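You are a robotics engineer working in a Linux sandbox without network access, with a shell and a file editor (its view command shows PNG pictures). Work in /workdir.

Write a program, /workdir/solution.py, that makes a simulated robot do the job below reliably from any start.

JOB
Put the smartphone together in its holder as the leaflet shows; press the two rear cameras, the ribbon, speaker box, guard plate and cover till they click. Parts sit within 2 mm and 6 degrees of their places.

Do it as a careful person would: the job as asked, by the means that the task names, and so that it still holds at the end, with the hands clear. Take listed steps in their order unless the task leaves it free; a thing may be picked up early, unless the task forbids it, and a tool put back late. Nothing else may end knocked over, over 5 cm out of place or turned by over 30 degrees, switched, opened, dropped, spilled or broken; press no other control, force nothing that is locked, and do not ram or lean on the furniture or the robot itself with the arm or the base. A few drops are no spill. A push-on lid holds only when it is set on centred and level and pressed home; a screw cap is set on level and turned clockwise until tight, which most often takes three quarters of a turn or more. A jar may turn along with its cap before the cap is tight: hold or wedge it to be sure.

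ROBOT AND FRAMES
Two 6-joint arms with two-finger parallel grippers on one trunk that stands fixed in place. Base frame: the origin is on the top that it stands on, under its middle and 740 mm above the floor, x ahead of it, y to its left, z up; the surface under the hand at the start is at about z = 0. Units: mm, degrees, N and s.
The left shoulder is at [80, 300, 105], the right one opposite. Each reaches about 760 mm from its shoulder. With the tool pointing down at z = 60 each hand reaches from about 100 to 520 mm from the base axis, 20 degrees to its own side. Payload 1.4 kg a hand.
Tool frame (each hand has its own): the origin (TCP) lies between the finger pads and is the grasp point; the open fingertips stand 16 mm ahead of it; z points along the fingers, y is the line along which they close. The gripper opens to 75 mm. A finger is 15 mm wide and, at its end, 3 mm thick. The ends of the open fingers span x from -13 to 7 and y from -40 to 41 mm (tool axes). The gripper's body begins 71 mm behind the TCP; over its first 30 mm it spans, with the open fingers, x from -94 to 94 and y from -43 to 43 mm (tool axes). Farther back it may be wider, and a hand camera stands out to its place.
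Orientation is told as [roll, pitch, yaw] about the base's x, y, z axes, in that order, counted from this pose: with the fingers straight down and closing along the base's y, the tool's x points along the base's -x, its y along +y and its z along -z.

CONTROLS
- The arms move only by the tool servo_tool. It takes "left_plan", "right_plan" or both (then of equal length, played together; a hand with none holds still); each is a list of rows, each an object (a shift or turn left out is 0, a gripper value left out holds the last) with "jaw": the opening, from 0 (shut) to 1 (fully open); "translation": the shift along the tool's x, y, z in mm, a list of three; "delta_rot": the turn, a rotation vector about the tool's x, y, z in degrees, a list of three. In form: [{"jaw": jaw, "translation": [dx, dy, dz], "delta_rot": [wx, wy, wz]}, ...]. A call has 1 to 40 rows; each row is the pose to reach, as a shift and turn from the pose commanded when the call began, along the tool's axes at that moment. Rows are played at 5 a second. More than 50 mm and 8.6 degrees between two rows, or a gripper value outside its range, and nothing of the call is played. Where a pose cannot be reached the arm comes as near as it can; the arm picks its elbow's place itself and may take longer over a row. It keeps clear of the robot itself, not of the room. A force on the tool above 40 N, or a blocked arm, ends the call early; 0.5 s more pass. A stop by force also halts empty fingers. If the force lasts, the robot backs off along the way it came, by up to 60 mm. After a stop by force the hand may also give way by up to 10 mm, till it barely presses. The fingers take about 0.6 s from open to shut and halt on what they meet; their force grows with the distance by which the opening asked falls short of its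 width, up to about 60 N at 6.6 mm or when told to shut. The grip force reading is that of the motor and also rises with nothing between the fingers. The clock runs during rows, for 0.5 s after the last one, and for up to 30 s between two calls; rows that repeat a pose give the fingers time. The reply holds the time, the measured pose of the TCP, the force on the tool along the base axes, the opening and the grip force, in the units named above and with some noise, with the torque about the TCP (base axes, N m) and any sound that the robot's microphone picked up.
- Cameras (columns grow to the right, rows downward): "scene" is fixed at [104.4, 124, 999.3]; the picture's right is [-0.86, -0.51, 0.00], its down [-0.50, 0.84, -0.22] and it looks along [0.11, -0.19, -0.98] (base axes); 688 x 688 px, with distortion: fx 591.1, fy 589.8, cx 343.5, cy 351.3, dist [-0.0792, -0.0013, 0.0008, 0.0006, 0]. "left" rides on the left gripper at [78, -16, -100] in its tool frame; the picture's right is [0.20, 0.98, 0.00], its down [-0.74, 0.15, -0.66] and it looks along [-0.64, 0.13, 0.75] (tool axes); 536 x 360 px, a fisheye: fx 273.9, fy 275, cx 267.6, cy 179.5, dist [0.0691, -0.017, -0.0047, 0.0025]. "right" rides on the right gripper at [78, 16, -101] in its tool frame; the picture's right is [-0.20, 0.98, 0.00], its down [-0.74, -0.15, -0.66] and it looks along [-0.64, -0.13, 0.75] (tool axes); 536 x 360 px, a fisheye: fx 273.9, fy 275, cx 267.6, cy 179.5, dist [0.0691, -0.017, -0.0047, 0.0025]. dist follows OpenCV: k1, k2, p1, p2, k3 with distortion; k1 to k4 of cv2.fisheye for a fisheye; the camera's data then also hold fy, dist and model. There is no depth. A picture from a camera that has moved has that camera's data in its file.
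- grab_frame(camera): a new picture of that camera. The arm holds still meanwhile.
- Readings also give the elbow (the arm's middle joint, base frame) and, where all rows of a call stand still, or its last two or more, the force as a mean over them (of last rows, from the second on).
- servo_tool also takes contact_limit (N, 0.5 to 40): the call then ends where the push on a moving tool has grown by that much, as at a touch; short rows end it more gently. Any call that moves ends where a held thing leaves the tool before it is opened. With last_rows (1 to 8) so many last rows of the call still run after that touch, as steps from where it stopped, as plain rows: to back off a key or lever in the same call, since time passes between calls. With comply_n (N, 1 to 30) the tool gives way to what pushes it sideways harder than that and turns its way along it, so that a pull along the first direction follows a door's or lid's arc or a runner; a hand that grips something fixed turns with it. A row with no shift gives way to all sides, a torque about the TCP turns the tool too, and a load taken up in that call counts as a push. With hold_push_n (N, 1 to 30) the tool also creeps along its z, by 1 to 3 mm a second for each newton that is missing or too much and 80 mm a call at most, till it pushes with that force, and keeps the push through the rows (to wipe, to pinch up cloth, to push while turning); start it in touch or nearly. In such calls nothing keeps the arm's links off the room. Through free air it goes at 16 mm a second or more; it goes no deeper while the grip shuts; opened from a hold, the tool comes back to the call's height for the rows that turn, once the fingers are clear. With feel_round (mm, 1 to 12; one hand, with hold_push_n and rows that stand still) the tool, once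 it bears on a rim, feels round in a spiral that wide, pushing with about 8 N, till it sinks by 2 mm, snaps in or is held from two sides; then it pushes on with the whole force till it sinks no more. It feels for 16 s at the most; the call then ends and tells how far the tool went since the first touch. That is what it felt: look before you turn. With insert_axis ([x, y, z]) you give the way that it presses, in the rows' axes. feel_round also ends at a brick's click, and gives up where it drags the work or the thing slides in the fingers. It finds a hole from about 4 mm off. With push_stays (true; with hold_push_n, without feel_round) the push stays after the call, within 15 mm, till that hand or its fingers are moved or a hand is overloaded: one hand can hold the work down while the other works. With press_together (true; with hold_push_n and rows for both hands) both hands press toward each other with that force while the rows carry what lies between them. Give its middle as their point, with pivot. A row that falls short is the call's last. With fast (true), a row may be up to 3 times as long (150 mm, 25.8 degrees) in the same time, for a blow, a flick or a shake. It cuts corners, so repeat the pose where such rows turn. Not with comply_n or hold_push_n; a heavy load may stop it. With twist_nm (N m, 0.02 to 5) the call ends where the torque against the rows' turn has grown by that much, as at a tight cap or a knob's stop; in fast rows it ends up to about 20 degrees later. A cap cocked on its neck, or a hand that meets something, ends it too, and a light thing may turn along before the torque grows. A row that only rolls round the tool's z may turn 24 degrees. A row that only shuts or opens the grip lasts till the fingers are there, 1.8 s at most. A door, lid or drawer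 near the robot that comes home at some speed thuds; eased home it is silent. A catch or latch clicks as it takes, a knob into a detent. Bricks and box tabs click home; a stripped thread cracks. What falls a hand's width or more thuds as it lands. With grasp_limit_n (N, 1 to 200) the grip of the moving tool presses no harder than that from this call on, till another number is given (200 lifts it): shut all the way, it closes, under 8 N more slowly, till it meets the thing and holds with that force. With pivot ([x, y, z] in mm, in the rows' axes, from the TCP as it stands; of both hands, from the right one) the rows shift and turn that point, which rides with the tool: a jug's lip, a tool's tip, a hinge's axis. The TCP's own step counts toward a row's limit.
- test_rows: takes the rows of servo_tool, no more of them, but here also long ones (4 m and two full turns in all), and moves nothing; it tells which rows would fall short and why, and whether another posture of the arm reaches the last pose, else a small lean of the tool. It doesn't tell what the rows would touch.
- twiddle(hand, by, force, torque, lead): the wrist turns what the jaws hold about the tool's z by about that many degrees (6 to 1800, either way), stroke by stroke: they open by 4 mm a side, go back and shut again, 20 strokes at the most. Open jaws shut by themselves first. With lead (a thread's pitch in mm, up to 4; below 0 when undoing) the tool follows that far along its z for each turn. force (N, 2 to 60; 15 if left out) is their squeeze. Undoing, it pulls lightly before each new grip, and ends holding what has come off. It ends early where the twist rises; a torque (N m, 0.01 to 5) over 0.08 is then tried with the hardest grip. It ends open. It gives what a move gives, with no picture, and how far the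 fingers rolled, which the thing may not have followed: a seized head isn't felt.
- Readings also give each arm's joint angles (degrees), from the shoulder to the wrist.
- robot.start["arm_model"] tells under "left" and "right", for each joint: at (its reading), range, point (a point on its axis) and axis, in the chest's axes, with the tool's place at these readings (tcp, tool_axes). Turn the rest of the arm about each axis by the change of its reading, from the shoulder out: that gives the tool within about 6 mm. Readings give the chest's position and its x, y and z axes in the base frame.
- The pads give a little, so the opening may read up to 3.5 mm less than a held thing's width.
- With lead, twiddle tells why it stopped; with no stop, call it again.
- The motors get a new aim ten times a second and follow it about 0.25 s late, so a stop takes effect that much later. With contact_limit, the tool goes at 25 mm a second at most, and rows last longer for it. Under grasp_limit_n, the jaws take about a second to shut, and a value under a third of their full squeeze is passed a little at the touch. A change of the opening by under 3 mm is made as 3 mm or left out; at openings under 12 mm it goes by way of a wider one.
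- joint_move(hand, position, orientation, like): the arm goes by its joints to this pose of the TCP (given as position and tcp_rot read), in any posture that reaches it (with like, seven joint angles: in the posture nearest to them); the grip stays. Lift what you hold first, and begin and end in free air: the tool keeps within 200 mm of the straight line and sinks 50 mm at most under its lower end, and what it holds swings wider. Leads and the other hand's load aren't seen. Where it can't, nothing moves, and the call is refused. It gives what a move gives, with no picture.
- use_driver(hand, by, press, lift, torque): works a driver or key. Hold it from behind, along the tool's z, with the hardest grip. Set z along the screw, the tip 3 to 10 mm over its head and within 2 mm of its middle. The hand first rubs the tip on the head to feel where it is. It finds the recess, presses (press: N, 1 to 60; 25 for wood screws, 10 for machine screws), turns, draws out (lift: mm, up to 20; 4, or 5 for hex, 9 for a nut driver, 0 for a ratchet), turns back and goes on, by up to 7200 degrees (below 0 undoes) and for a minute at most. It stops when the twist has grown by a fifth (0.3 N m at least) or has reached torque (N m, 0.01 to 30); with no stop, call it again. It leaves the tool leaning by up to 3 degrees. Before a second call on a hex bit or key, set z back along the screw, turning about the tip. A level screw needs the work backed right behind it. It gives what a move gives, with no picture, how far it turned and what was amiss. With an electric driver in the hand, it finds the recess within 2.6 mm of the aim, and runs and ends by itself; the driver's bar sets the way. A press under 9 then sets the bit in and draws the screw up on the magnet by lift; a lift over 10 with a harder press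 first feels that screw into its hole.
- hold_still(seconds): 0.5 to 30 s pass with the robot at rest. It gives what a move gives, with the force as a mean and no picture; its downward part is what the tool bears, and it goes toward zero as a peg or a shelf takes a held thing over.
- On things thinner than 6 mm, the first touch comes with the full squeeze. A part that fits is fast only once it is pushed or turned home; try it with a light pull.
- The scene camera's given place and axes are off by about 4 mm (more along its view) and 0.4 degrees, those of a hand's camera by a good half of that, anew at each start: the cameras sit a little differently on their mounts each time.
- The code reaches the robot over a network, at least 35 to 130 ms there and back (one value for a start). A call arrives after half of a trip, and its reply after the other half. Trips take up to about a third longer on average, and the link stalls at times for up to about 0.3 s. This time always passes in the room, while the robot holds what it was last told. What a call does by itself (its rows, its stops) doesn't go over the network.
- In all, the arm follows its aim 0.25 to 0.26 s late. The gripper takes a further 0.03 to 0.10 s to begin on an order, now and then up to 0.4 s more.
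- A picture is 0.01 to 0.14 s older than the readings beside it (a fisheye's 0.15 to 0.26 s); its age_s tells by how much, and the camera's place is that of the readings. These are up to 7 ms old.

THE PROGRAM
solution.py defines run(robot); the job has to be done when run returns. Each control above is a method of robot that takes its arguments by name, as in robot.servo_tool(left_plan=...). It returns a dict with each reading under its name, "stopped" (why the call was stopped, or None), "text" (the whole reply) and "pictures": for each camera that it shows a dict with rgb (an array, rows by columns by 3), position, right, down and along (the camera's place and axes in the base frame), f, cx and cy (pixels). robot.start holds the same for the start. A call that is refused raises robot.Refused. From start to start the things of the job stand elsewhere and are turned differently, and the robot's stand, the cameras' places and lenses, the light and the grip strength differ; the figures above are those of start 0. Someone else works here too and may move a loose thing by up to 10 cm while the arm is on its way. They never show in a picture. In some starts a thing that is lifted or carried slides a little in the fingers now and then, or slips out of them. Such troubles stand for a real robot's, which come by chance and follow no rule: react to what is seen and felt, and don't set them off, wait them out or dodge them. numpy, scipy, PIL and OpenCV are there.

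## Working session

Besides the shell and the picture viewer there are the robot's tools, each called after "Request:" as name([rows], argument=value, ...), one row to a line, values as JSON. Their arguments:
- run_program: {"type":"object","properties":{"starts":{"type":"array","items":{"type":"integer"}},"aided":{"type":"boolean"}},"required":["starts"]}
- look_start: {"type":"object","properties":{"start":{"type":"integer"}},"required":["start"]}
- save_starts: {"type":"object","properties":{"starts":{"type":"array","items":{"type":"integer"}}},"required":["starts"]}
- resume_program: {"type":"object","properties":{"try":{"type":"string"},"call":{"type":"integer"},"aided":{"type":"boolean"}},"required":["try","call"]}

Start 0 reads:
time_s: 0.0
left_position: [398.4, 294.2, 114.4]
left_tcp_rot: [-0.6, 0.5, 0.2]
left_contact_force: [0.2, -0.7, -0.3]
left_torque: [-0.01, -0.04, 0.03]
left_finger_gap: 75.0
left_finger_force: 0.1
left_joint angles: [0.6, 25.2, 0.0, 76.3, 79.0, 89.3, 0.8]
left_elbow: [191.9, 299.0, 344.0]
right_position: [398.4, -294.9, 121.9]
right_tcp_rot: [0.6, 1.1, -0.4]
right_contact_force: [-0.6, 0.7, -0.6]
right_torque: [0.02, -0.03, 0.02]
right_finger_gap: 75.0
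right_finger_force: 0.1
right_joint angles: [0.4, 25.9, 0.0, 73.6, 81.6, 89.3, 0.8]
right_elbow: [195.1, -298.9, 342.0]
chest position: [0.0, -0.1, 104.9]
chest axes: [[1.0, 0.0, 0.0], [0.0, 1.0, 0.0], [0.0, 0.0, 1.0]]
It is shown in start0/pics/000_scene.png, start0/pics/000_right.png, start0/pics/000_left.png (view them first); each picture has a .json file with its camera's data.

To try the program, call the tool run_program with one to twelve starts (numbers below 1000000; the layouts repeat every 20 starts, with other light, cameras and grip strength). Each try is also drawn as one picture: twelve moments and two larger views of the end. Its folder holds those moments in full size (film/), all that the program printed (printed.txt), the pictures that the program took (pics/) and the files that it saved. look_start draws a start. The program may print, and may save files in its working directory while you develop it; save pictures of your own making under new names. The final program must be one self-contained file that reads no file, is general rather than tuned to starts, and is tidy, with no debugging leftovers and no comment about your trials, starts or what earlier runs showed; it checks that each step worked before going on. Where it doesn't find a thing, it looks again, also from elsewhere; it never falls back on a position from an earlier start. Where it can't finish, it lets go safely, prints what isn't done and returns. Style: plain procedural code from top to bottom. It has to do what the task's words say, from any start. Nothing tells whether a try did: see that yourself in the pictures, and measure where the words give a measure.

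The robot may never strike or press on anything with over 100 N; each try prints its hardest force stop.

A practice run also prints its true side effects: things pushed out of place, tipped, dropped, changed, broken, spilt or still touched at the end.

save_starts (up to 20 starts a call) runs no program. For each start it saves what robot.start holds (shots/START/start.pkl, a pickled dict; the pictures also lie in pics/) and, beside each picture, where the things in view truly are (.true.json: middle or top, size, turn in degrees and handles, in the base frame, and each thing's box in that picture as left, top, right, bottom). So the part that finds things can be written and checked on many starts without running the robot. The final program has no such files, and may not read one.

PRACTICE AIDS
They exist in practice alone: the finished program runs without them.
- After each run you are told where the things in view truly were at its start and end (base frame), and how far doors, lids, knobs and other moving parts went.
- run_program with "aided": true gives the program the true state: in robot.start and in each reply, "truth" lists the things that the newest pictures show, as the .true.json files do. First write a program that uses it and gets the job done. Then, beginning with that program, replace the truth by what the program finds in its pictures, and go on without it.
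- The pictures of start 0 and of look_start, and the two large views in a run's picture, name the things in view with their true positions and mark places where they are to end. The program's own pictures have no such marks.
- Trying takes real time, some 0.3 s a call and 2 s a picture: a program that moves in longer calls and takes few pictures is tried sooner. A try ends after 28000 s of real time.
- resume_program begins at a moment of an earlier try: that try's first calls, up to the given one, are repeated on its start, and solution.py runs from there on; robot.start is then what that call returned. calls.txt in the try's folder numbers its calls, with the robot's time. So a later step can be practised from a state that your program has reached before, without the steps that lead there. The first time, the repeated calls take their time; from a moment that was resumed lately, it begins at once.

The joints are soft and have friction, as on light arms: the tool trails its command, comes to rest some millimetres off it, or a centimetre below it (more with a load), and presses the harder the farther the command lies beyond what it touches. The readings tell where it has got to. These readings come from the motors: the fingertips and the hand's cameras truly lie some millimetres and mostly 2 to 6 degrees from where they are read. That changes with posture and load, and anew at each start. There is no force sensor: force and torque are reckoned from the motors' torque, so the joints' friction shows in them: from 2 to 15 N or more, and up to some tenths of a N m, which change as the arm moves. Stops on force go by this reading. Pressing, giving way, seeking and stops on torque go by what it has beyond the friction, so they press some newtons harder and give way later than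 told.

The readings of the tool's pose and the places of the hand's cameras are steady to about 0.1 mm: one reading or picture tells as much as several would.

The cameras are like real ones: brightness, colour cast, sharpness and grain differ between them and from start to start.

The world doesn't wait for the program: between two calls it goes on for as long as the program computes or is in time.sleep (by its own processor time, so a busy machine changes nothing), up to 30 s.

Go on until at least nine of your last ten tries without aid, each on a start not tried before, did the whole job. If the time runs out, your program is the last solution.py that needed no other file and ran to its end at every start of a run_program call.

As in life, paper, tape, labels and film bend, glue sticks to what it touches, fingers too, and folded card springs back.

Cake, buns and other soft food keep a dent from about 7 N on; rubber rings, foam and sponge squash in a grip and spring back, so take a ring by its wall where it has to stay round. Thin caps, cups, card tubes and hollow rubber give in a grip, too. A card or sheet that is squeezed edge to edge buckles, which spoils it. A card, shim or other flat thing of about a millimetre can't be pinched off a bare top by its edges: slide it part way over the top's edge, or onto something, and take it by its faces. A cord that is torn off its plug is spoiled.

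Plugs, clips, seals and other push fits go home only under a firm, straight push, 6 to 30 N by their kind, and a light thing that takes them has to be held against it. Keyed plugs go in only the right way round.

```bash
cd /workdir; ls -laR . | head -50; cat start0/pics/*.json; nproc; free -g; python3 -V
```

```text
.:
total 16
drwxr-xr-x  4 agent agent 4096 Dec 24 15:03 .
drwxr-xr-x 22 root  root  4096 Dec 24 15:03 ..
drwxr-xr-x  2 agent agent 4096 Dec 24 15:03 pics
drwxr-xr-x  3 agent agent 4096 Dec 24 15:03 start0

./pics:
total 8
drwxr-xr-x 2 agent agent 4096 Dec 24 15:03 .
drwxr-xr-x 4 agent agent 4096 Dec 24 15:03 ..

./start0:
total 12
drwxr-xr-x 3 agent agent 4096 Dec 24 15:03 .
drwxr-xr-x 4 agent agent 4096 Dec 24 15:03 ..
drwxr-xr-x 2 agent agent 4096 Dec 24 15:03 pics

./start0/pics:
total 1240
drwxr-xr-x 2 agent agent   4096 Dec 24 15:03 .
drwxr-xr-x 3 agent agent   4096 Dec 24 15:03 ..
-rw-r--r-- 1 agent agent    271 Jan  1  1970 000_left.json
-rw-r--r-- 1 agent agent 286424 Jan  1  1970 000_left.png
-rw-r--r-- 1 agent agent    271 Jan  1  1970 000_right.json
-rw-r--r-- 1 agent agent 298984 Jan  1  1970 000_right.png
-rw-r--r-- 1 agent agent    275 Jan  1  1970 000_scene.json
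-rw-r--r-- 1 agent agent 661598 Jan  1  1970 000_scene.png
{"position": [321.2, 278.7, 216.1], "right": [-0.2065, 0.9784, -0.0106], "down": [0.7434, 0.164, 0.6484], "along": [0.6362, 0.1261, -0.7612], "f": 273.9, "cx": 267.6, "cy": 179.5, "fy": 275.0, "dist": [0.0691, -0.017, -0.0047, 0.0025], "model": "fisheye", "age_s": 0.234}{"position": [322.0, -280.0, 224.3], "right": [0.2091, 0.9778, 0.0061], "down": [0.7505, -0.1645, 0.64], "along": [0.6269, -0.1292, -0.7684], "f": 273.9, "cx": 267.6, "cy": 179.5, "fy": 275.0, "dist": [0.0691, -0.017, -0.0047, 0.0025], "model": "fisheye", "age_s": 0.208}{"position": [104.4, 124.0, 999.3], "right": [-0.8577, -0.5141, 0.0], "down": [-0.5019, 0.8374, -0.2164], "along": [0.1112, -0.1856, -0.9763], "f": 591.1, "cx": 343.5, "cy": 351.3, "fy": 589.8, "dist": [-0.0792, -0.0013, 0.0008, 0.0006, 0], "model": "radial", "age_s": 0.095}2
               total        used        free      shared  buff/cache   available
Mem:               3           0           3           0           0           3
Swap:              0           0           0
Python 3.13.15
```

View /workdir/start0/pics/000_scene.png

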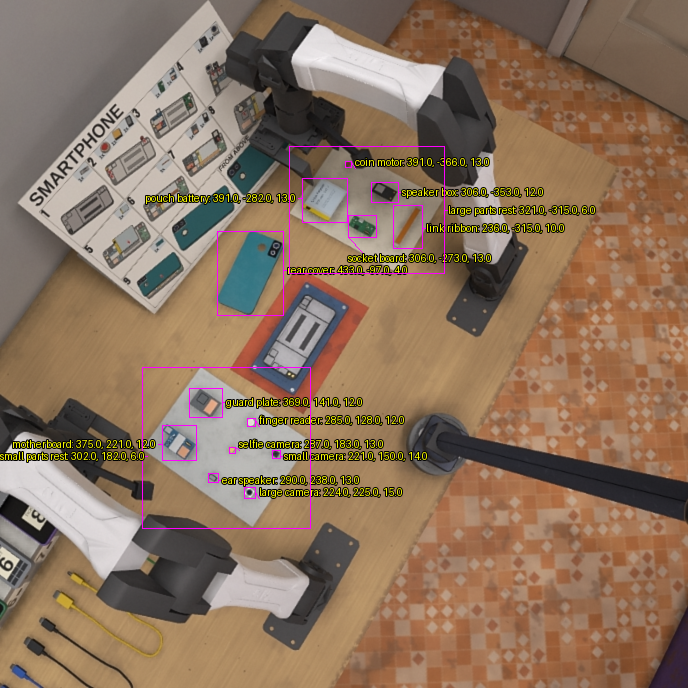

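View /workdir/start0/pics/000_right.png

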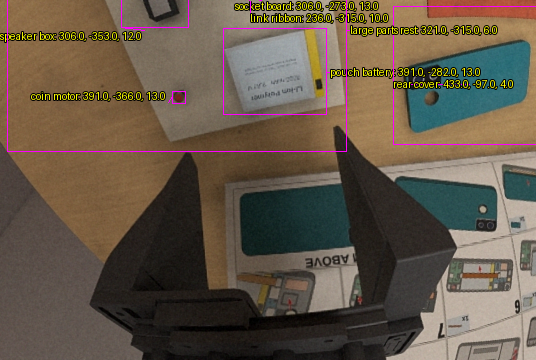

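View /workdir/start0/pics/000_left.png

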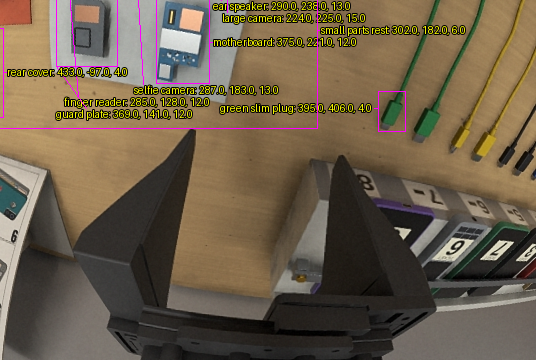

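Request:
save_starts(starts=[0,1,2,3,4,5,6,7,8,9,10,11,12,13,14,15,16,17,18,19])

```text
shots/0: start.pkl, pics/000_scene.true.json, pics/000_right.true.json, pics/000_left.true.json
shots/1: start.pkl, pics/000_scene.true.json, pics/000_right.true.json, pics/000_left.true.json
shots/2: start.pkl, pics/000_scene.true.json, pics/000_right.true.json, pics/000_left.true.json
shots/3: start.pkl, pics/000_scene.true.json, pics/000_right.true.json, pics/000_left.true.json
shots/4: start.pkl, pics/000_scene.true.json, pics/000_right.true.json, pics/000_left.true.json
shots/5: start.pkl, pics/000_scene.true.json, pics/000_right.true.json, pics/000_left.true.json
shots/6: start.pkl, pics/000_scene.true.json, pics/000_right.true.json, pics/000_left.true.json
shots/7: start.pkl, pics/000_scene.true.json, pics/000_right.true.json, pics/000_left.true.json
shots/8: start.pkl, pics/000_scene.true.json, pics/000_right.true.json, pics/000_left.true.json
shots/9: start.pkl, pics/000_scene.true.json, pics/000_right.true.json, pics/000_left.true.json
shots/10: start.pkl, pics/000_scene.true.json, pics/000_right.true.json, pics/000_left.true.json
shots/11: start.pkl, pics/000_scene.true.json, pics/000_right.true.json, pics/000_left.true.json
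shots/12: start.pkl, pics/000_scene.true.json, pics/000_right.true.json, pics/000_left.true.json
shots/13: start.pkl, pics/000_scene.true.json, pics/000_right.true.json, pics/000_left.true.json
shots/14: start.pkl, pics/000_scene.true.json, pics/000_right.true.json, pics/000_left.true.json
shots/15: start.pkl, pics/000_scene.true.json, pics/000_right.true.json, pics/000_left.true.json
shots/16: start.pkl, pics/000_scene.true.json, pics/000_right.true.json, pics/000_left.true.json
shots/17: start.pkl, pics/000_scene.true.json, pics/000_right.true.json, pics/000_left.true.json
shots/18: start.pkl, pics/000_scene.true.json, pics/000_right.true.json, pics/000_left.true.json
shots/19: start.pkl, pics/000_scene.true.json, pics/000_right.true.json, pics/000_left.true.json
```

```bash
cd /workdir; ls -la shots/0 shots/0/pics; cat shots/0/pics/000_scene.true.json; echo; python3 -c "
import pickle,pprint
s=pickle.load(open('shots/0/start.pkl','rb'))
for k,v in s.items():
    if k=='pictures':
        for c,p in v.items(): print(c,{a:(b if a!='rgb' else b.shape) for a,b in p.items()})
    else: print(k, v)
"; pip list 2>/dev/null
```

```text
shots/0:
total 2536
drwxr-xr-x  3 agent agent    4096 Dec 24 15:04 .
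drwxr-xr-x 22 agent agent    4096 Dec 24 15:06 ..
drwxr-xr-x  2 agent agent    4096 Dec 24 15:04 pics
-rw-r--r--  1 agent agent 2582730 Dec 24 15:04 start.pkl

shots/0/pics:
total 1268
drwxr-xr-x 2 agent agent   4096 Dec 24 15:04 .
drwxr-xr-x 3 agent agent   4096 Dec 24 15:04 ..
-rw-r--r-- 1 agent agent    271 Jan  1  1970 000_left.json
-rw-r--r-- 1 agent agent 284440 Jan  1  1970 000_left.png
-rw-r--r-- 1 agent agent   2493 Jan  1  1970 000_left.true.json
-rw-r--r-- 1 agent agent    271 Jan  1  1970 000_right.json
-rw-r--r-- 1 agent agent 308805 Jan  1  1970 000_right.png
-rw-r--r-- 1 agent agent   2436 Jan  1  1970 000_right.true.json
-rw-r--r-- 1 agent agent    275 Jan  1  1970 000_scene.json
-rw-r--r-- 1 agent agent 666889 Jan  1  1970 000_scene.png
-rw-r--r-- 1 agent agent   2674 Jan  1  1970 000_scene.true.json
{"time_s": 0.0, "things": [{"name": "ear speaker", "centre": [290.0, 238.0, 13.0], "size": [8.0, 14.0, 3.0], "yaw": -92.0, "tilt": 0, "foot_top_z": [11.0, 14.0], "box": [208, 473, 218, 482]}, {"name": "selfie camera", "centre": [287.0, 183.0, 13.0], "size": [8.0, 8.0, 3.0], "yaw": -92.0, "tilt": 0, "foot_top_z": [11.0, 14.0], "box": [229, 447, 235, 453]}, {"name": "coin motor", "centre": [391.0, -366.0, 13.0], "size": [10.0, 10.0, 3.0], "yaw": -90.0, "tilt": 0, "foot_top_z": [11.0, 14.0], "box": [345, 161, 351, 167]}, {"name": "motherboard", "centre": [375.0, 221.0, 12.0], "size": [32.0, 61.0, 3.0], "yaw": -92.0, "tilt": 0, "foot_top_z": [11.0, 14.0], "box": [162, 425, 196, 460]}, {"name": "socket board", "centre": [306.0, -273.0, 13.0], "size": [23.0, 47.0, 3.0], "yaw": -90.0, "tilt": 0, "foot_top_z": [11.0, 14.0], "box": [348, 215, 376, 237]}, {"name": "pouch battery", "centre": [391.0, -282.0, 13.0], "size": [69.0, 56.0, 4.0], "yaw": -90.0, "tilt": 0, "foot_top_z":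 [11.0, 15.0], "box": [302, 178, 347, 222]}, {"name": "finger reader", "centre": [285.0, 128.0, 12.0], "size": [13.0, 13.0, 3.0], "yaw": -92.0, "tilt": 0, "foot_top_z": [11.0, 14.0], "box": [247, 418, 255, 426]}, {"name": "large camera", "centre": [224.0, 225.0, 15.0], "size": [13.0, 13.0, 8.0], "yaw": -92.0, "tilt": 0, "foot_top_z": [11.0, 19.0], "box": [244, 487, 255, 498]}, {"name": "small camera", "centre": [221.0, 150.0, 14.0], "size": [10.0, 10.0, 7.0], "yaw": -92.0, "tilt": 0, "foot_top_z": [11.0, 18.0], "box": [272, 450, 280, 458]}, {"name": "link ribbon", "centre": [236.0, -315.0, 10.0], "size": [90.0, 11.0, 3.0], "yaw": -90.0, "tilt": 0, "foot_top_z": [9.0, 12.0], "box": [393, 205, 422, 248]}, {"name": "speaker box", "centre": [306.0, -353.0, 12.0], "size": [23.0, 43.0, 2.0], "yaw": -90.0, "tilt": 0, "foot_top_z": [11.0, 13.0], "box": [371, 182, 398, 202]}, {"name": "guard plate", "centre": [369.0, 141.0, 12.0], "size": [32.0, 45.0, 2.0], "yaw": -92.0, "tilt": 0, "foot_top_z": [11.0, 14.0], "box": [189, 388, 222, 417]}, {"name": "rear cover", "centre": [433.0, -97.0, 4.0], "size": [147.0, 69.0, 9.0], "yaw": 99.0, "tilt": 0, "foot_top_z": [0.0, 9.0], "box": [217, 231, 283, 315]}, {"name": "large parts rest", "centre": [321.0, -315.0, 6.0], "size": [170.0, 230.0, 11.0], "yaw": -90.0, "tilt": 0, "foot_top_z": [0.0, 11.0], "box": [289, 146, 444, 273]}, {"name": "green slim plug", "centre": [395.0, 406.0, 4.0], "size": [12.0, 7.0, 28.0], "yaw": -90.0, "tilt": 90, "foot_top_z": [0.0, 7.0]}, {"name": "small parts rest", "centre": [302.0, 182.0, 6.0], "size": [170.0, 230.0, 11.0], "yaw": -92.0, "tilt": 0, "foot_top_z": [0.0, 11.0], "box": [142, 367, 310, 528]}]}
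stopped None
text time_s: 0.0
left_position: [398.4, 294.2, 114.4]
left_tcp_rot: [-0.6, 0.5, 0.2]
left_contact_force: [0.2, -0.7, -0.3]
left_torque: [-0.01, -0.04, 0.03]
left_finger_gap: 75.0
left_finger_force: 0.1
left_joint angles: [0.6, 25.2, 0.0, 76.3, 79.0, 89.3, 0.8]
left_elbow: [191.9, 299.0, 344.0]
right_position: [398.4, -294.9, 121.9]
right_tcp_rot: [0.6, 1.1, -0.4]
right_contact_force: [-0.6, 0.7, -0.6]
right_torque: [0.02, -0.03, 0.02]
right_finger_gap: 75.0
right_finger_force: 0.1
right_joint angles: [0.4, 25.9, 0.0, 73.6, 81.6, 89.3, 0.8]
right_elbow: [195.1, -298.9, 342.0]
chest position: [0.0, -0.1, 104.9]
chest axes: [[1.0, 0.0, 0.0], [0.0, 1.0, 0.0], [0.0, 0.0, 1.0]]
time_s 0.0
left_position [398.4, 294.2, 114.4]
left_tcp_rot [-0.6, 0.5, 0.2]
left_contact_force [0.2, -0.7, -0.3]
left_torque [-0.01, -0.04, 0.03]
left_finger_gap 75.0
left_finger_force 0.1
left_joint angles [0.6, 25.2, 0.0, 76.3, 79.0, 89.3, 0.8]
left_elbow [191.9, 299.0, 344.0]
right_position [398.4, -294.9, 121.9]
right_tcp_rot [0.6, 1.1, -0.4]
right_contact_force [-0.6, 0.7, -0.6]
right_torque [0.02, -0.03, 0.02]
right_finger_gap 75.0
right_finger_force 0.1
right_joint angles [0.4, 25.9, 0.0, 73.6, 81.6, 89.3, 0.8]
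right_elbow [195.1, -298.9, 342.0]
chest position [0.0, -0.1, 104.9]
chest axes [[1.0, 0.0, 0.0], [0.0, 1.0, 0.0], [0.0, 0.0, 1.0]]
scene {'position': array([104.4, 124. , 999.3]), 'right': array([-0.8577, -0.5141,  0.    ]), 'down': array([-0.5019,  0.8374, -0.2164]), 'along': array([ 0.1112, -0.1856, -0.9763]), 'f': 591.1, 'cx': 343.5, 'cy': 351.3, 'fy': 589.8, 'dist': array([-0.0792, -0.0013,  0.0008,  0.0006,  0.    ]), 'model': 'radial', 'age_s': 0.095, 'rgb': (688, 688, 3)}
right {'position': array([ 322. , -280. ,  224.3]), 'right': array([0.2091, 0.9778, 0.0061]), 'down': array([ 0.7505, -0.1645,  0.64  ]), 'along': array([ 0.6269, -0.1292, -0.7684]), 'f': 273.9, 'cx': 267.6, 'cy': 179.5, 'fy': 275.0, 'dist': array([ 0.0691, -0.017 , -0.0047,  0.0025]), 'model': 'fisheye', 'age_s': 0.208, 'rgb': (360, 536, 3)}
left {'position': array([321.2, 278.7, 216.1]), 'right': array([-0.2065,  0.9784, -0.0106]), 'down': array([0.7434, 0.164 , 0.6484]), 'along': array([ 0.6362,  0.1261, -0.7612]), 'f': 273.9, 'cx': 267.6, 'cy': 179.5, 'fy': 275.0, 'dist': array([ 0.0691, -0.017 , -0.0047,  0.0025]), 'model': 'fisheye', 'age_s': 0.234, 'rgb': (360, 536, 3)}
arm_model {'left': {'at': [0.57, 25.17, 0.0, 76.25, 79.04, 89.35, 0.77], 'range': [[-148.0, 173.0], [-88.0, 118.0], [0.0, 0.0], [2.0, 175.0], [-88.0, 88.0], [2.0, 178.0], [-118.0, 118.0]], 'point': [[60.0, 300.0, -40.9], [80.0, 299.8, 0.0], [80.0, 299.8, 0.0], [192.3, 298.7, 239.0], [444.3, 296.2, 249.3], [483.2, 295.8, 175.0], [443.4, 295.8, 140.0]], 'axis': [[0.0, 0.0, -1.0], [0.0099, 1.0, 0.0], [0.0, 0.0, 0.0], [0.0099, 1.0, 0.0], [0.0099, 1.0, 0.0], [0.9999, -0.0099, -0.008], [0.0081, 0.0113, 0.9999]], 'slides': [False, False, False, False, False, False, False], 'tcp': [398.3, 294.1, 9.4], 'tool_axes': [[-1.0, -0.0035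, 0.0081], [-0.0036, 0.9999, -0.0113], [-0.0081, -0.0113, -0.9999]]}, 'right': {'at': [0.43, 25.92, 0.0, 73.59, 81.62, 89.34, 0.79], 'range': [[-148.0, 173.0], [-88.0, 118.0], [0.0, 0.0], [2.0, 175.0], [-88.0, 88.0], [2.0, 178.0], [-118.0, 118.0]], 'point': [[60.0, -300.0, -40.9], [80.0, -299.8, 0.0], [80.0, -299.8, 0.0], [195.4, -299.0, 237.5], [446.9, -297.1, 256.2], [485.0, -296.8, 181.4], [444.8, -296.7, 146.9]], 'axis': [[0.0, 0.0, 1.0], [-0.0075, 1.0, 0.0], [0.0, 0.0, 0.0], [-0.0075, 1.0, 0.0], [-0.0075, 1.0, 0.0], [-0.9998, -0.0075, 0.0197], [-0.0198, 0.0115, -0.9997]], 'slides': [False, False, False, False, False, False, False], 'tcp': [398.2, -294.9, 16.8], 'tool_axes': [[-0.9998, 0.0063, 0.0198], [0.0065, 0.9999, 0.0113], [-0.0198, 0.0115, -0.9997]]}}
```

```bash
cd /workdir; python3 -c "
from PIL import Image
import numpy as np
ims=[Image.open(f'shots/{i}/pics/000_scene.png') for i in range(20)]
for k in range(0,20,6):
    W=Image.new('RGB',(688*3,688*2))
    for j,im in enumerate(ims[k:k+6]): W.paste(im,(688*(j%3),688*(j//3)))
    W.save(f'/tmp/m{k}.png')
"; python3 -c "
import cv2,scipy,numpy; print(cv2.__version__, scipy.__version__, numpy.__version__)"; python3 -c "import matplotlib; print(matplotlib.__version__)"; python3 -c "import torch"; which gcc g++ cc
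```

```text
4.12.0 1.16.1 2.3.5Traceback (most recent call last):
  File "<string>", line 1, in <module>
    import matplotlib; print(matplotlib.__version__)
    ^^^^^^^^^^^^^^^^^
ModuleNotFoundError: No module named 'matplotlib'
Traceback (most recent call last):
  File "<string>", line 1, in <module>
    import torch
ModuleNotFoundError: No module named 'torch'
which: no gcc in (/usr/local/sbin:/usr/local/bin:/usr/sbin:/usr/bin:/sbin:/bin)
which: no g++ in (/usr/local/sbin:/usr/local/bin:/usr/sbin:/usr/bin:/sbin:/bin)
which: no cc in (/usr/local/sbin:/usr/local/bin:/usr/sbin:/usr/bin:/sbin:/bin)
```

View /tmp/m0.png

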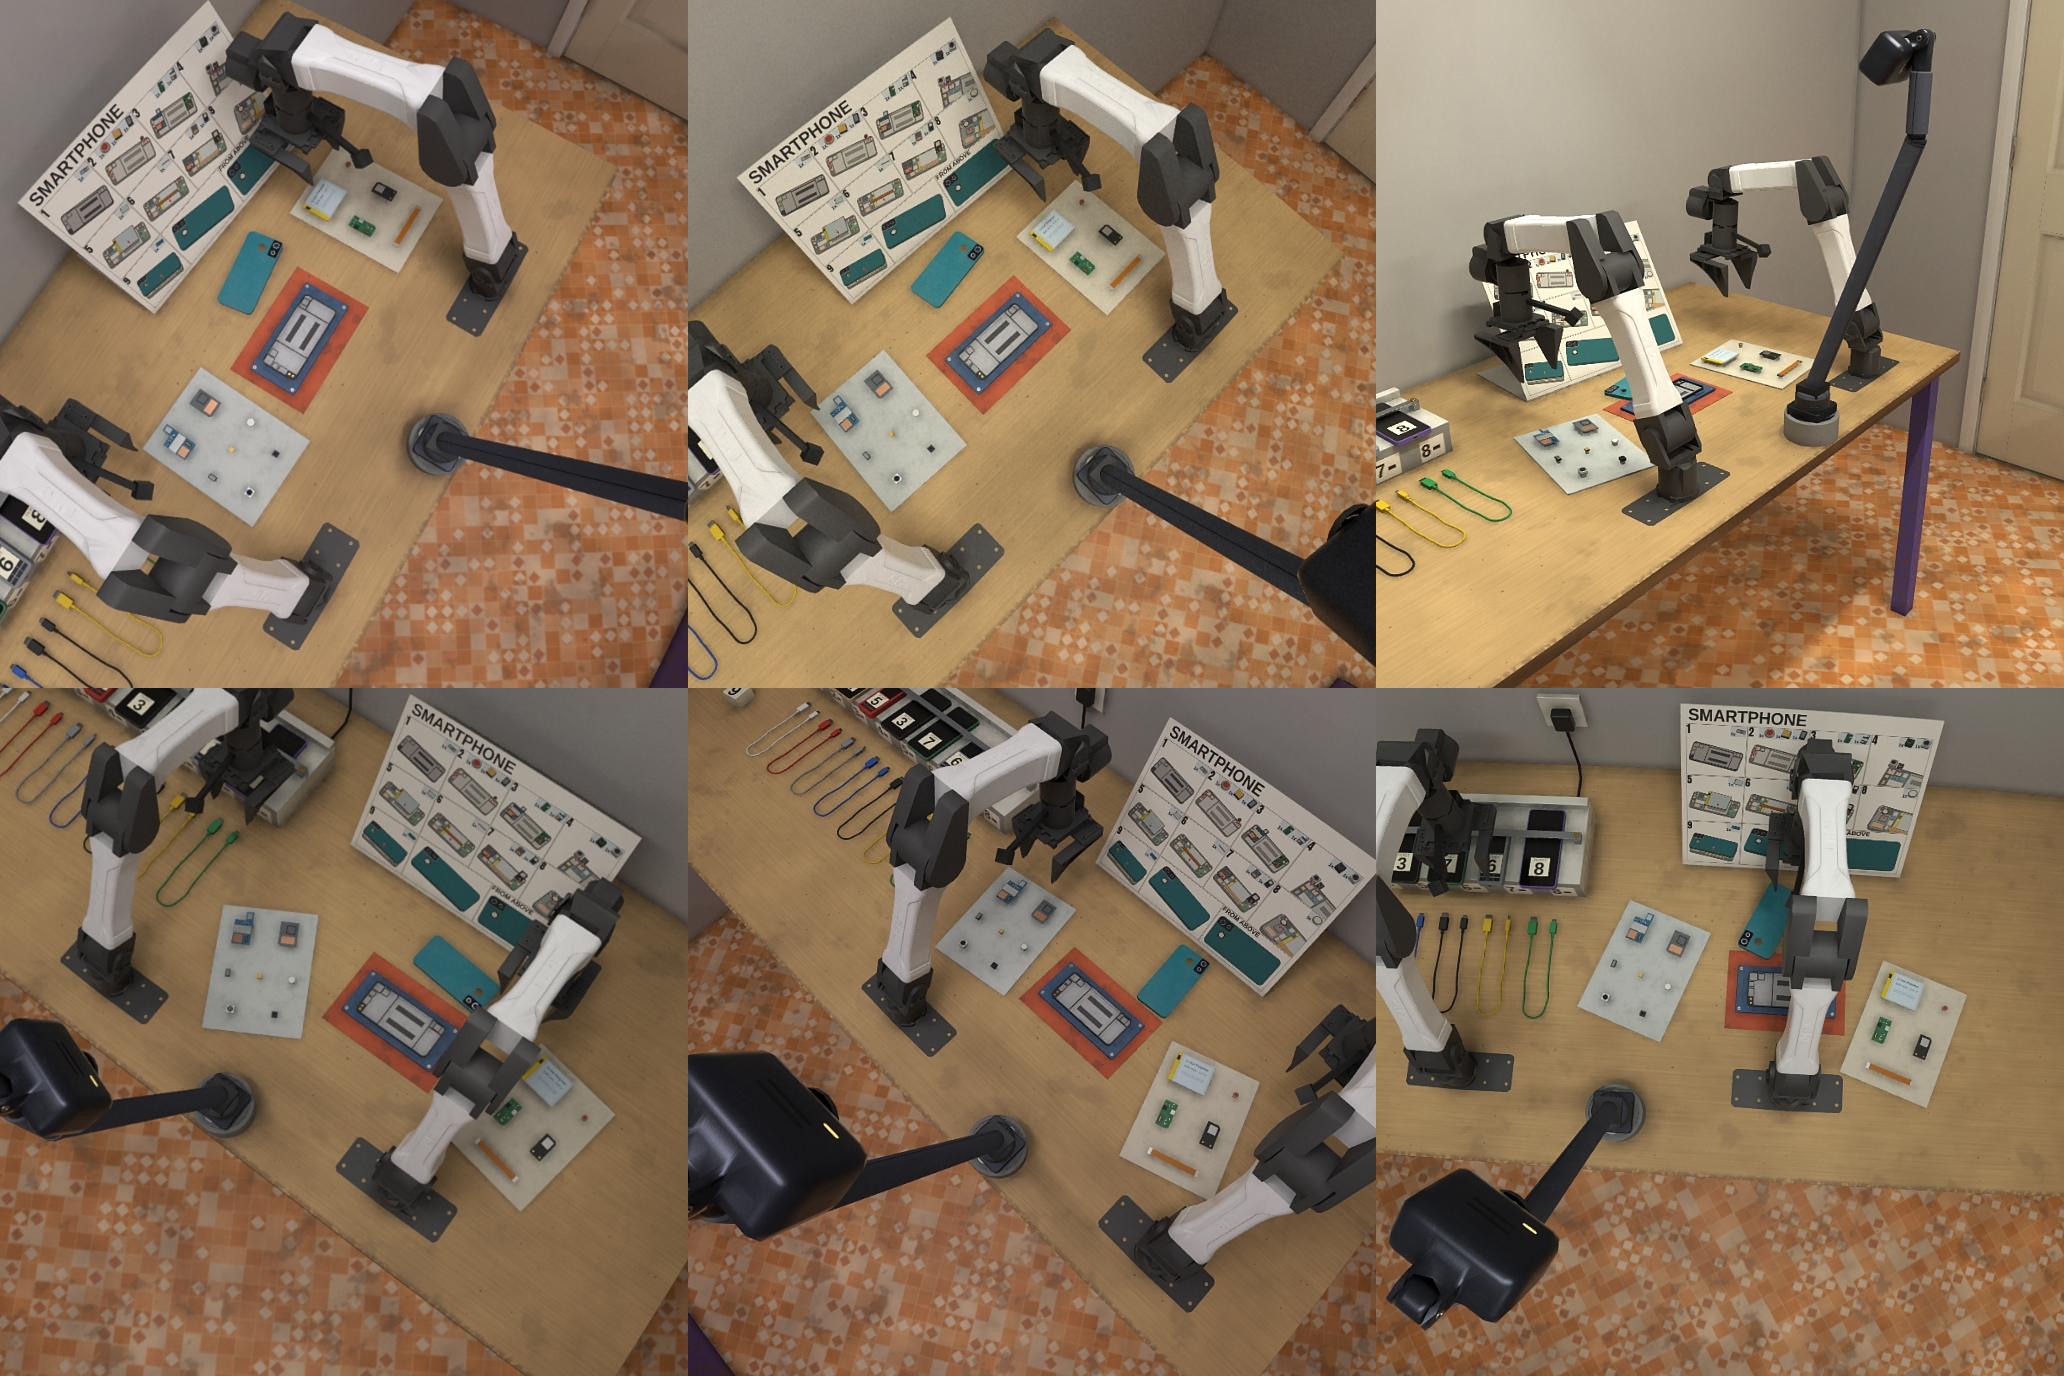

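```bash
cd /workdir; cat > /tmp/a.py <<'E'
import json,pickle,numpy as np
for i in range(20):
    T={}
    for c in ('scene','left','right'):
        for t in json.load(open(f'shots/{i}/pics/000_{c}.true.json'))['things']: T[t['name']]=t
    s=pickle.load(open(f'shots/{i}/start.pkl','rb'))
    print(i,'cam',s['pictures']['scene']['position'],s['pictures']['scene']['f'],s['left_position'],s['right_position'],s['chest position'], s['pictures']['left']['f'], s['pictures']['left']['rgb'].shape)
    for n in T:
        if 'rest' in n or 'cover' in n or 'hold' in n or 'frame' in n or 'leaf' in n or 'mat' in n: print('    ',n,T[n]['centre'],T[n]['yaw'],T[n]['size'])
    for r in ('small parts rest','large parts rest'):
        if r not in T: continue
        c=np.array(T[r]['centre']); a=np.radians(T[r]['yaw']); R=np.array([[np.cos(a),np.sin(a)],[-np.sin(a),np.cos(a)]])
        out=[]
        for n in sorted(T):
            d=R@(np.array(T[n]['centre'])-c)[:2]
            if abs(d[0])<85 and abs(d[1])<115 and n!=r: out.append(f"{n[:9]}({d[0]:.0f},{d[1]:.0f},{T[n]['yaw']-T[r]['yaw']:.0f})")
        print('       ',' '.join(out))
print(sorted(T))
E
python3 /tmp/a.py
```

```text
0 cam [104.4 124.  999.3] 591.1 [398.4, 294.2, 114.4] [398.4, -294.9, 121.9] [0.0, -0.1, 104.9] 273.9 (360, 536, 3)
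     rear cover [433.0, -97.0, 4.0] 99.0 [147.0, 69.0, 9.0]
     large parts rest [321.0, -315.0, 6.0] -90.0 [170.0, 230.0, 11.0]
     small parts rest [302.0, 182.0, 6.0] -92.0 [170.0, 230.0, 11.0]
        ear speak(-56,-14,0) finger re(55,-15,0) guard pla(39,68,0) large cam(-40,-79,0) motherboa(-42,72,0) selfie ca(-0,-15,0) small cam(35,-80,0)
        coin moto(51,70,0) link ribb(-0,-85,0) pouch bat(-33,70,0) socket bo(-42,-15,0) speaker b(38,-15,0)
1 cam [ 59.4 111.5 989.3] 567.3 [397.4, 294.1, 114.4] [398.0, -295.2, 122.0] [0.1, -0.0, 104.9] 273.9 (360, 536, 3)
     rear cover [462.0, -71.0, 4.0] 100.0 [147.0, 69.0, 9.0]
     large parts rest [309.0, -296.0, 6.0] -88.0 [170.0, 230.0, 11.0]
     small parts rest [318.0, 205.0, 6.0] -92.0 [170.0, 230.0, 11.0]
        ear speak(-56,-15,0) finger re(55,-15,0) guard pla(38,67,0) large cam(-41,-80,0) motherboa(-42,71,0) selfie ca(-0,-15,0) small cam(34,-81,0)
        coin moto(51,70,0) link ribb(0,-85,0) pouch bat(-33,70,0) socket bo(-43,-16,0) speaker b(37,-15,0)
2 cam [-738.  1192.3  750.2] 858.9 [397.3, 294.6, 124.8] [397.2, -295.6, 124.4] [0.0, -0.0, 105.3] 273.9 (360, 536, 3)
     rear cover [394.0, 46.0, 6.0] -79.0 [147.0, 69.0, 9.0]
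     small parts rest [275.0, 306.0, 6.0] -107.0 [170.0, 230.0, 11.0]
     large parts rest [269.0, -193.0, 6.0] -85.0 [170.0, 230.0, 11.0]
        ear speak(-55,-15,0) finger re(55,-15,0) guard pla(38,68,0) large cam(-40,-80,0) motherboa(-43,71,0) selfie ca(0,-15,0) small cam(35,-79,0)
        coin moto(52,70,0) link ribb(1,-85,0) pouch bat(-32,70,0) socket bo(-42,-15,0) speaker b(39,-15,0)
3 cam [-107.9 -315.  1359.7] 840.7 [397.9, 294.7, 117.8] [397.5, -294.7, 122.3] [-0.1, 0.1, 105.1] 273.9 (360, 536, 3)
     rear cover [418.0, -168.0, 4.0] 84.0 [147.0, 69.0, 9.0]
4 cam [ -48.9 -138.4  964.9] 563.7 [397.4, 294.3, 114.0] [398.5, -294.3, 122.1] [-0.0, -0.1, 105.1] 273.9 (360, 536, 3)
     rear cover [445.0, -10.0, 4.0] -176.0 [147.0, 69.0, 9.0]
     small parts rest [304.0, 291.0, 6.0] -83.0 [170.0, 230.0, 11.0]
     large parts rest [268.0, -199.0, 6.0] -73.0 [170.0, 230.0, 11.0]
        ear speak(-55,-14,0) finger re(56,-14,0) guard pla(38,69,0) large cam(-39,-80,0) motherboa(-43,71,0) selfie ca(0,-14,0) small cam(36,-79,0)
        coin moto(52,70,0) link ribb(1,-85,0) pouch bat(-32,69,0) socket bo(-41,-16,0) speaker b(38,-15,0)
5 cam [ -53.2 -188.7 1108.8] 610.9 [397.4, 294.4, 114.1] [398.6, -294.8, 121.6] [0.1, 0.0, 105.1] 273.9 (360, 536, 3)
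     rear cover [381.0, -254.0, 6.0] -24.0 [147.0, 69.0, 9.0]
6 cam [ 88.8 201.5 998.2] 631.5 [394.9, 294.2, 116.4] [397.6, -294.9, 121.9] [0.2, 0.1, 104.8] 273.9 (360, 536, 3)
     rear cover [142.0, -173.0, 4.0] -79.0 [147.0, 69.0, 9.0]
7 cam [  99.8 -959.   319.4] 582.8 [397.9, 294.1, 115.6] [398.3, -295.3, 122.8] [0.0, 0.2, 105.0] 273.9 (360, 536, 3)
     rear cover [427.0, -131.0, 6.0] 39.0 [147.0, 69.0, 9.0]
8 cam [  49.9  -21.6 1110.1] 554.1 [398.1, 294.7, 115.4] [186.4, -629.7, 117.2] [-0.2, 0.0, 105.2] 273.9 (360, 536, 3)
     rear cover [415.0, -255.0, 4.0] -88.0 [147.0, 69.0, 9.0]
9 cam [ 131.1   86.4 1005.2] 601.1 [397.7, 294.2, 111.0] [398.4, -294.8, 121.5] [-0.1, -0.0, 105.0] 273.9 (360, 536, 3)
     rear cover [441.0, -83.0, 4.0] -85.0 [147.0, 69.0, 9.0]
     large parts rest [316.0, -296.0, 6.0] -87.0 [170.0, 230.0, 11.0]
     small parts rest [305.0, 198.0, 6.0] -75.0 [170.0, 230.0, 11.0]
        ear speak(-56,-15,0) finger re(55,-16,0) guard pla(38,68,0) large cam(-41,-80,0) motherboa(-42,71,0) selfie ca(-0,-16,0) small cam(34,-81,0)
        coin moto(52,70,0) link ribb(1,-85,0) pouch bat(-32,70,0) socket bo(-42,-16,0) speaker b(38,-15,0)
10 cam [  75.3 -257.9 1080. ] 623.0 [397.5, 293.7, 114.4] [398.3, -294.4, 121.9] [0.0, -0.0, 105.0] 273.9 (360, 536, 3)
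     rear cover [427.0, -212.0, 6.0] 156.0 [147.0, 69.0, 9.0]
11 cam [-40.  108.3 958. ] 577.3 [397.7, 294.8, 126.7] [398.1, -294.9, 122.2] [-0.1, 0.1, 105.1] 273.9 (360, 536, 3)
     rear cover [436.0, -27.0, 4.0] -97.0 [147.0, 69.0, 9.0]
     large parts rest [347.0, -301.0, 6.0] -107.0 [170.0, 230.0, 11.0]
     small parts rest [308.0, 221.0, 6.0] -88.0 [170.0, 230.0, 11.0]
        ear speak(-56,-15,0) finger re(55,-15,0) guard pla(37,69,0) large cam(-40,-80,0) motherboa(-43,72,0) selfie ca(-1,-15,0) small cam(35,-79,0)
        coin moto(52,69,0) link ribb(-1,-85,0) pouch bat(-32,70,0) socket bo(-42,-15,0) speaker b(37,-16,0)
12 cam [-683.7 1103.3  829. ] 858.9 [397.9, 294.2, 104.5] [398.0, -294.2, 122.0] [-0.1, -0.0, 105.1] 273.9 (360, 536, 3)
     rear cover [432.0, -79.0, 6.0] 34.0 [147.0, 69.0, 9.0]
     large parts rest [296.0, -366.0, 6.0] -73.0 [170.0, 230.0, 11.0]
        coin moto(52,70,0) link ribb(1,-85,0) pouch bat(-32,69,0) socket bo(-42,-17,0) speaker b(38,-15,0)
13 cam [ -58.5 -175.9 1137.6] 631.6 [398.5, 294.7, 114.2] [397.9, -294.9, 122.0] [0.1, -0.0, 104.8] 273.9 (360, 536, 3)
     rear cover [378.0, -268.0, 4.0] -93.0 [147.0, 69.0, 9.0]
     smartphone leaflet [540.0, -319.0, 133.0] -88.0 [420.0, 193.0, 265.0]
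14 cam [ 111.6  -22.7 1042.4] 642.4 [397.5, 294.4, 113.2] [398.1, -294.5, 122.2] [-0.1, 0.0, 104.8] 273.9 (360, 536, 3)
     rear cover [459.0, -27.0, 4.0] -79.0 [147.0, 69.0, 9.0]
     large parts rest [359.0, -331.0, 6.0] -98.0 [170.0, 230.0, 11.0]
        coin moto(52,70,0) link ribb(-0,-85,0) pouch bat(-32,70,0) socket bo(-42,-15,0) speaker b(38,-15,0)
15 cam [ 90.4 771.6 318.6] 700.6 [397.9, 293.7, 114.3] [397.7, -294.6, 121.9] [0.0, 0.1, 104.9] 273.9 (360, 536, 3)
     rear cover [419.0, 52.0, 6.0] 177.0 [147.0, 69.0, 9.0]
     large parts rest [337.0, -304.0, 6.0] -112.0 [170.0, 230.0, 11.0]
     small parts rest [373.0, 220.0, 6.0] -83.0 [170.0, 230.0, 11.0]
        ear speak(-55,-14,0) finger re(54,-16,0) guard pla(39,68,0) large cam(-41,-80,0) motherboa(-42,72,0) selfie ca(0,-15,0) small cam(35,-80,0)
        coin moto(51,70,0) link ribb(-0,-85,0) pouch bat(-32,70,0) socket bo(-42,-15,0) speaker b(38,-15,0)
16 cam [ 110.6   39.5 1010.8] 611.9 [398.1, 293.7, 114.7] [397.6, -294.4, 122.1] [-0.1, -0.1, 105.0] 273.9 (360, 536, 3)
     rear cover [446.0, -69.0, 4.0] -78.0 [147.0, 69.0, 9.0]
     large parts rest [357.0, -270.0, 6.0] -86.0 [170.0, 230.0, 11.0]
     small parts rest [341.0, 228.0, 6.0] -66.0 [170.0, 230.0, 11.0]
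        ear speak(-55,-15,0) finger re(55,-15,0) guard pla(38,68,0) large cam(-39,-80,0) motherboa(-43,72,0) selfie ca(0,-14,0) small cam(36,-79,0)
        coin moto(52,70,0) link ribb(1,-85,0) pouch bat(-32,69,0) socket bo(-41,-16,0) speaker b(38,-16,0)
17 cam [-12.2   3.5 984.9] 587.7 [398.4, 294.6, 121.5] [397.8, -295.0, 122.2] [-0.0, 0.0, 105.0] 273.9 (360, 536, 3)
     rear cover [459.0, -27.0, 4.0] -101.0 [147.0, 69.0, 9.0]
     large parts rest [320.0, -290.0, 6.0] -66.0 [170.0, 230.0, 11.0]
     small parts rest [305.0, 205.0, 6.0] -112.0 [170.0, 230.0, 11.0]
        ear speak(-55,-16,0) finger re(54,-15,0) guard pla(37,68,0) large cam(-40,-81,0) motherboa(-43,70,0) selfie ca(-0,-15,0) small cam(35,-80,0)
        coin moto(53,70,0) link ribb(-1,-85,0) pouch bat(-31,71,0) socket bo(-42,-15,0) speaker b(38,-15,0)
18 cam [  32.1 -185.2  981.2] 598.0 [397.6, 294.5, 115.4] [397.8, -294.2, 121.9] [-0.0, 0.0, 104.9] 273.9 (360, 536, 3)
     rear cover [146.0, 89.0, 4.0] 130.0 [147.0, 69.0, 9.0]
     small parts rest [255.0, 298.0, 6.0] -79.0 [170.0, 230.0, 11.0]
     large parts rest [247.0, -184.0, 6.0] -82.0 [170.0, 230.0, 11.0]
        ear speak(-55,-15,0) finger re(55,-15,0) guard pla(39,68,0) large cam(-40,-80,0) motherboa(-42,71,0) selfie ca(0,-14,0) small cam(35,-80,0)
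        coin moto(52,70,0) link ribb(0,-85,0) pouch bat(-32,70,0) socket bo(-42,-15,0) speaker b(38,-14,0)
19 cam [-284.4 -174.4 1343.6] 833.5 [397.9, 293.9, 126.9] [398.8, -294.8, 126.8] [-0.0, -0.0, 104.9] 273.9 (360, 536, 3)
     rear cover [448.0, -240.0, 4.0] -92.0 [147.0, 69.0, 9.0]
['coin motor', 'ear speaker', 'finger reader', 'green wide plug', 'guard plate', 'large camera', 'link ribbon', 'motherboard', 'pouch battery', 'rear cover', 'selfie camera', 'small camera', 'socket board', 'speaker box', 'yellow round plug', 'yellow wide plug']
```

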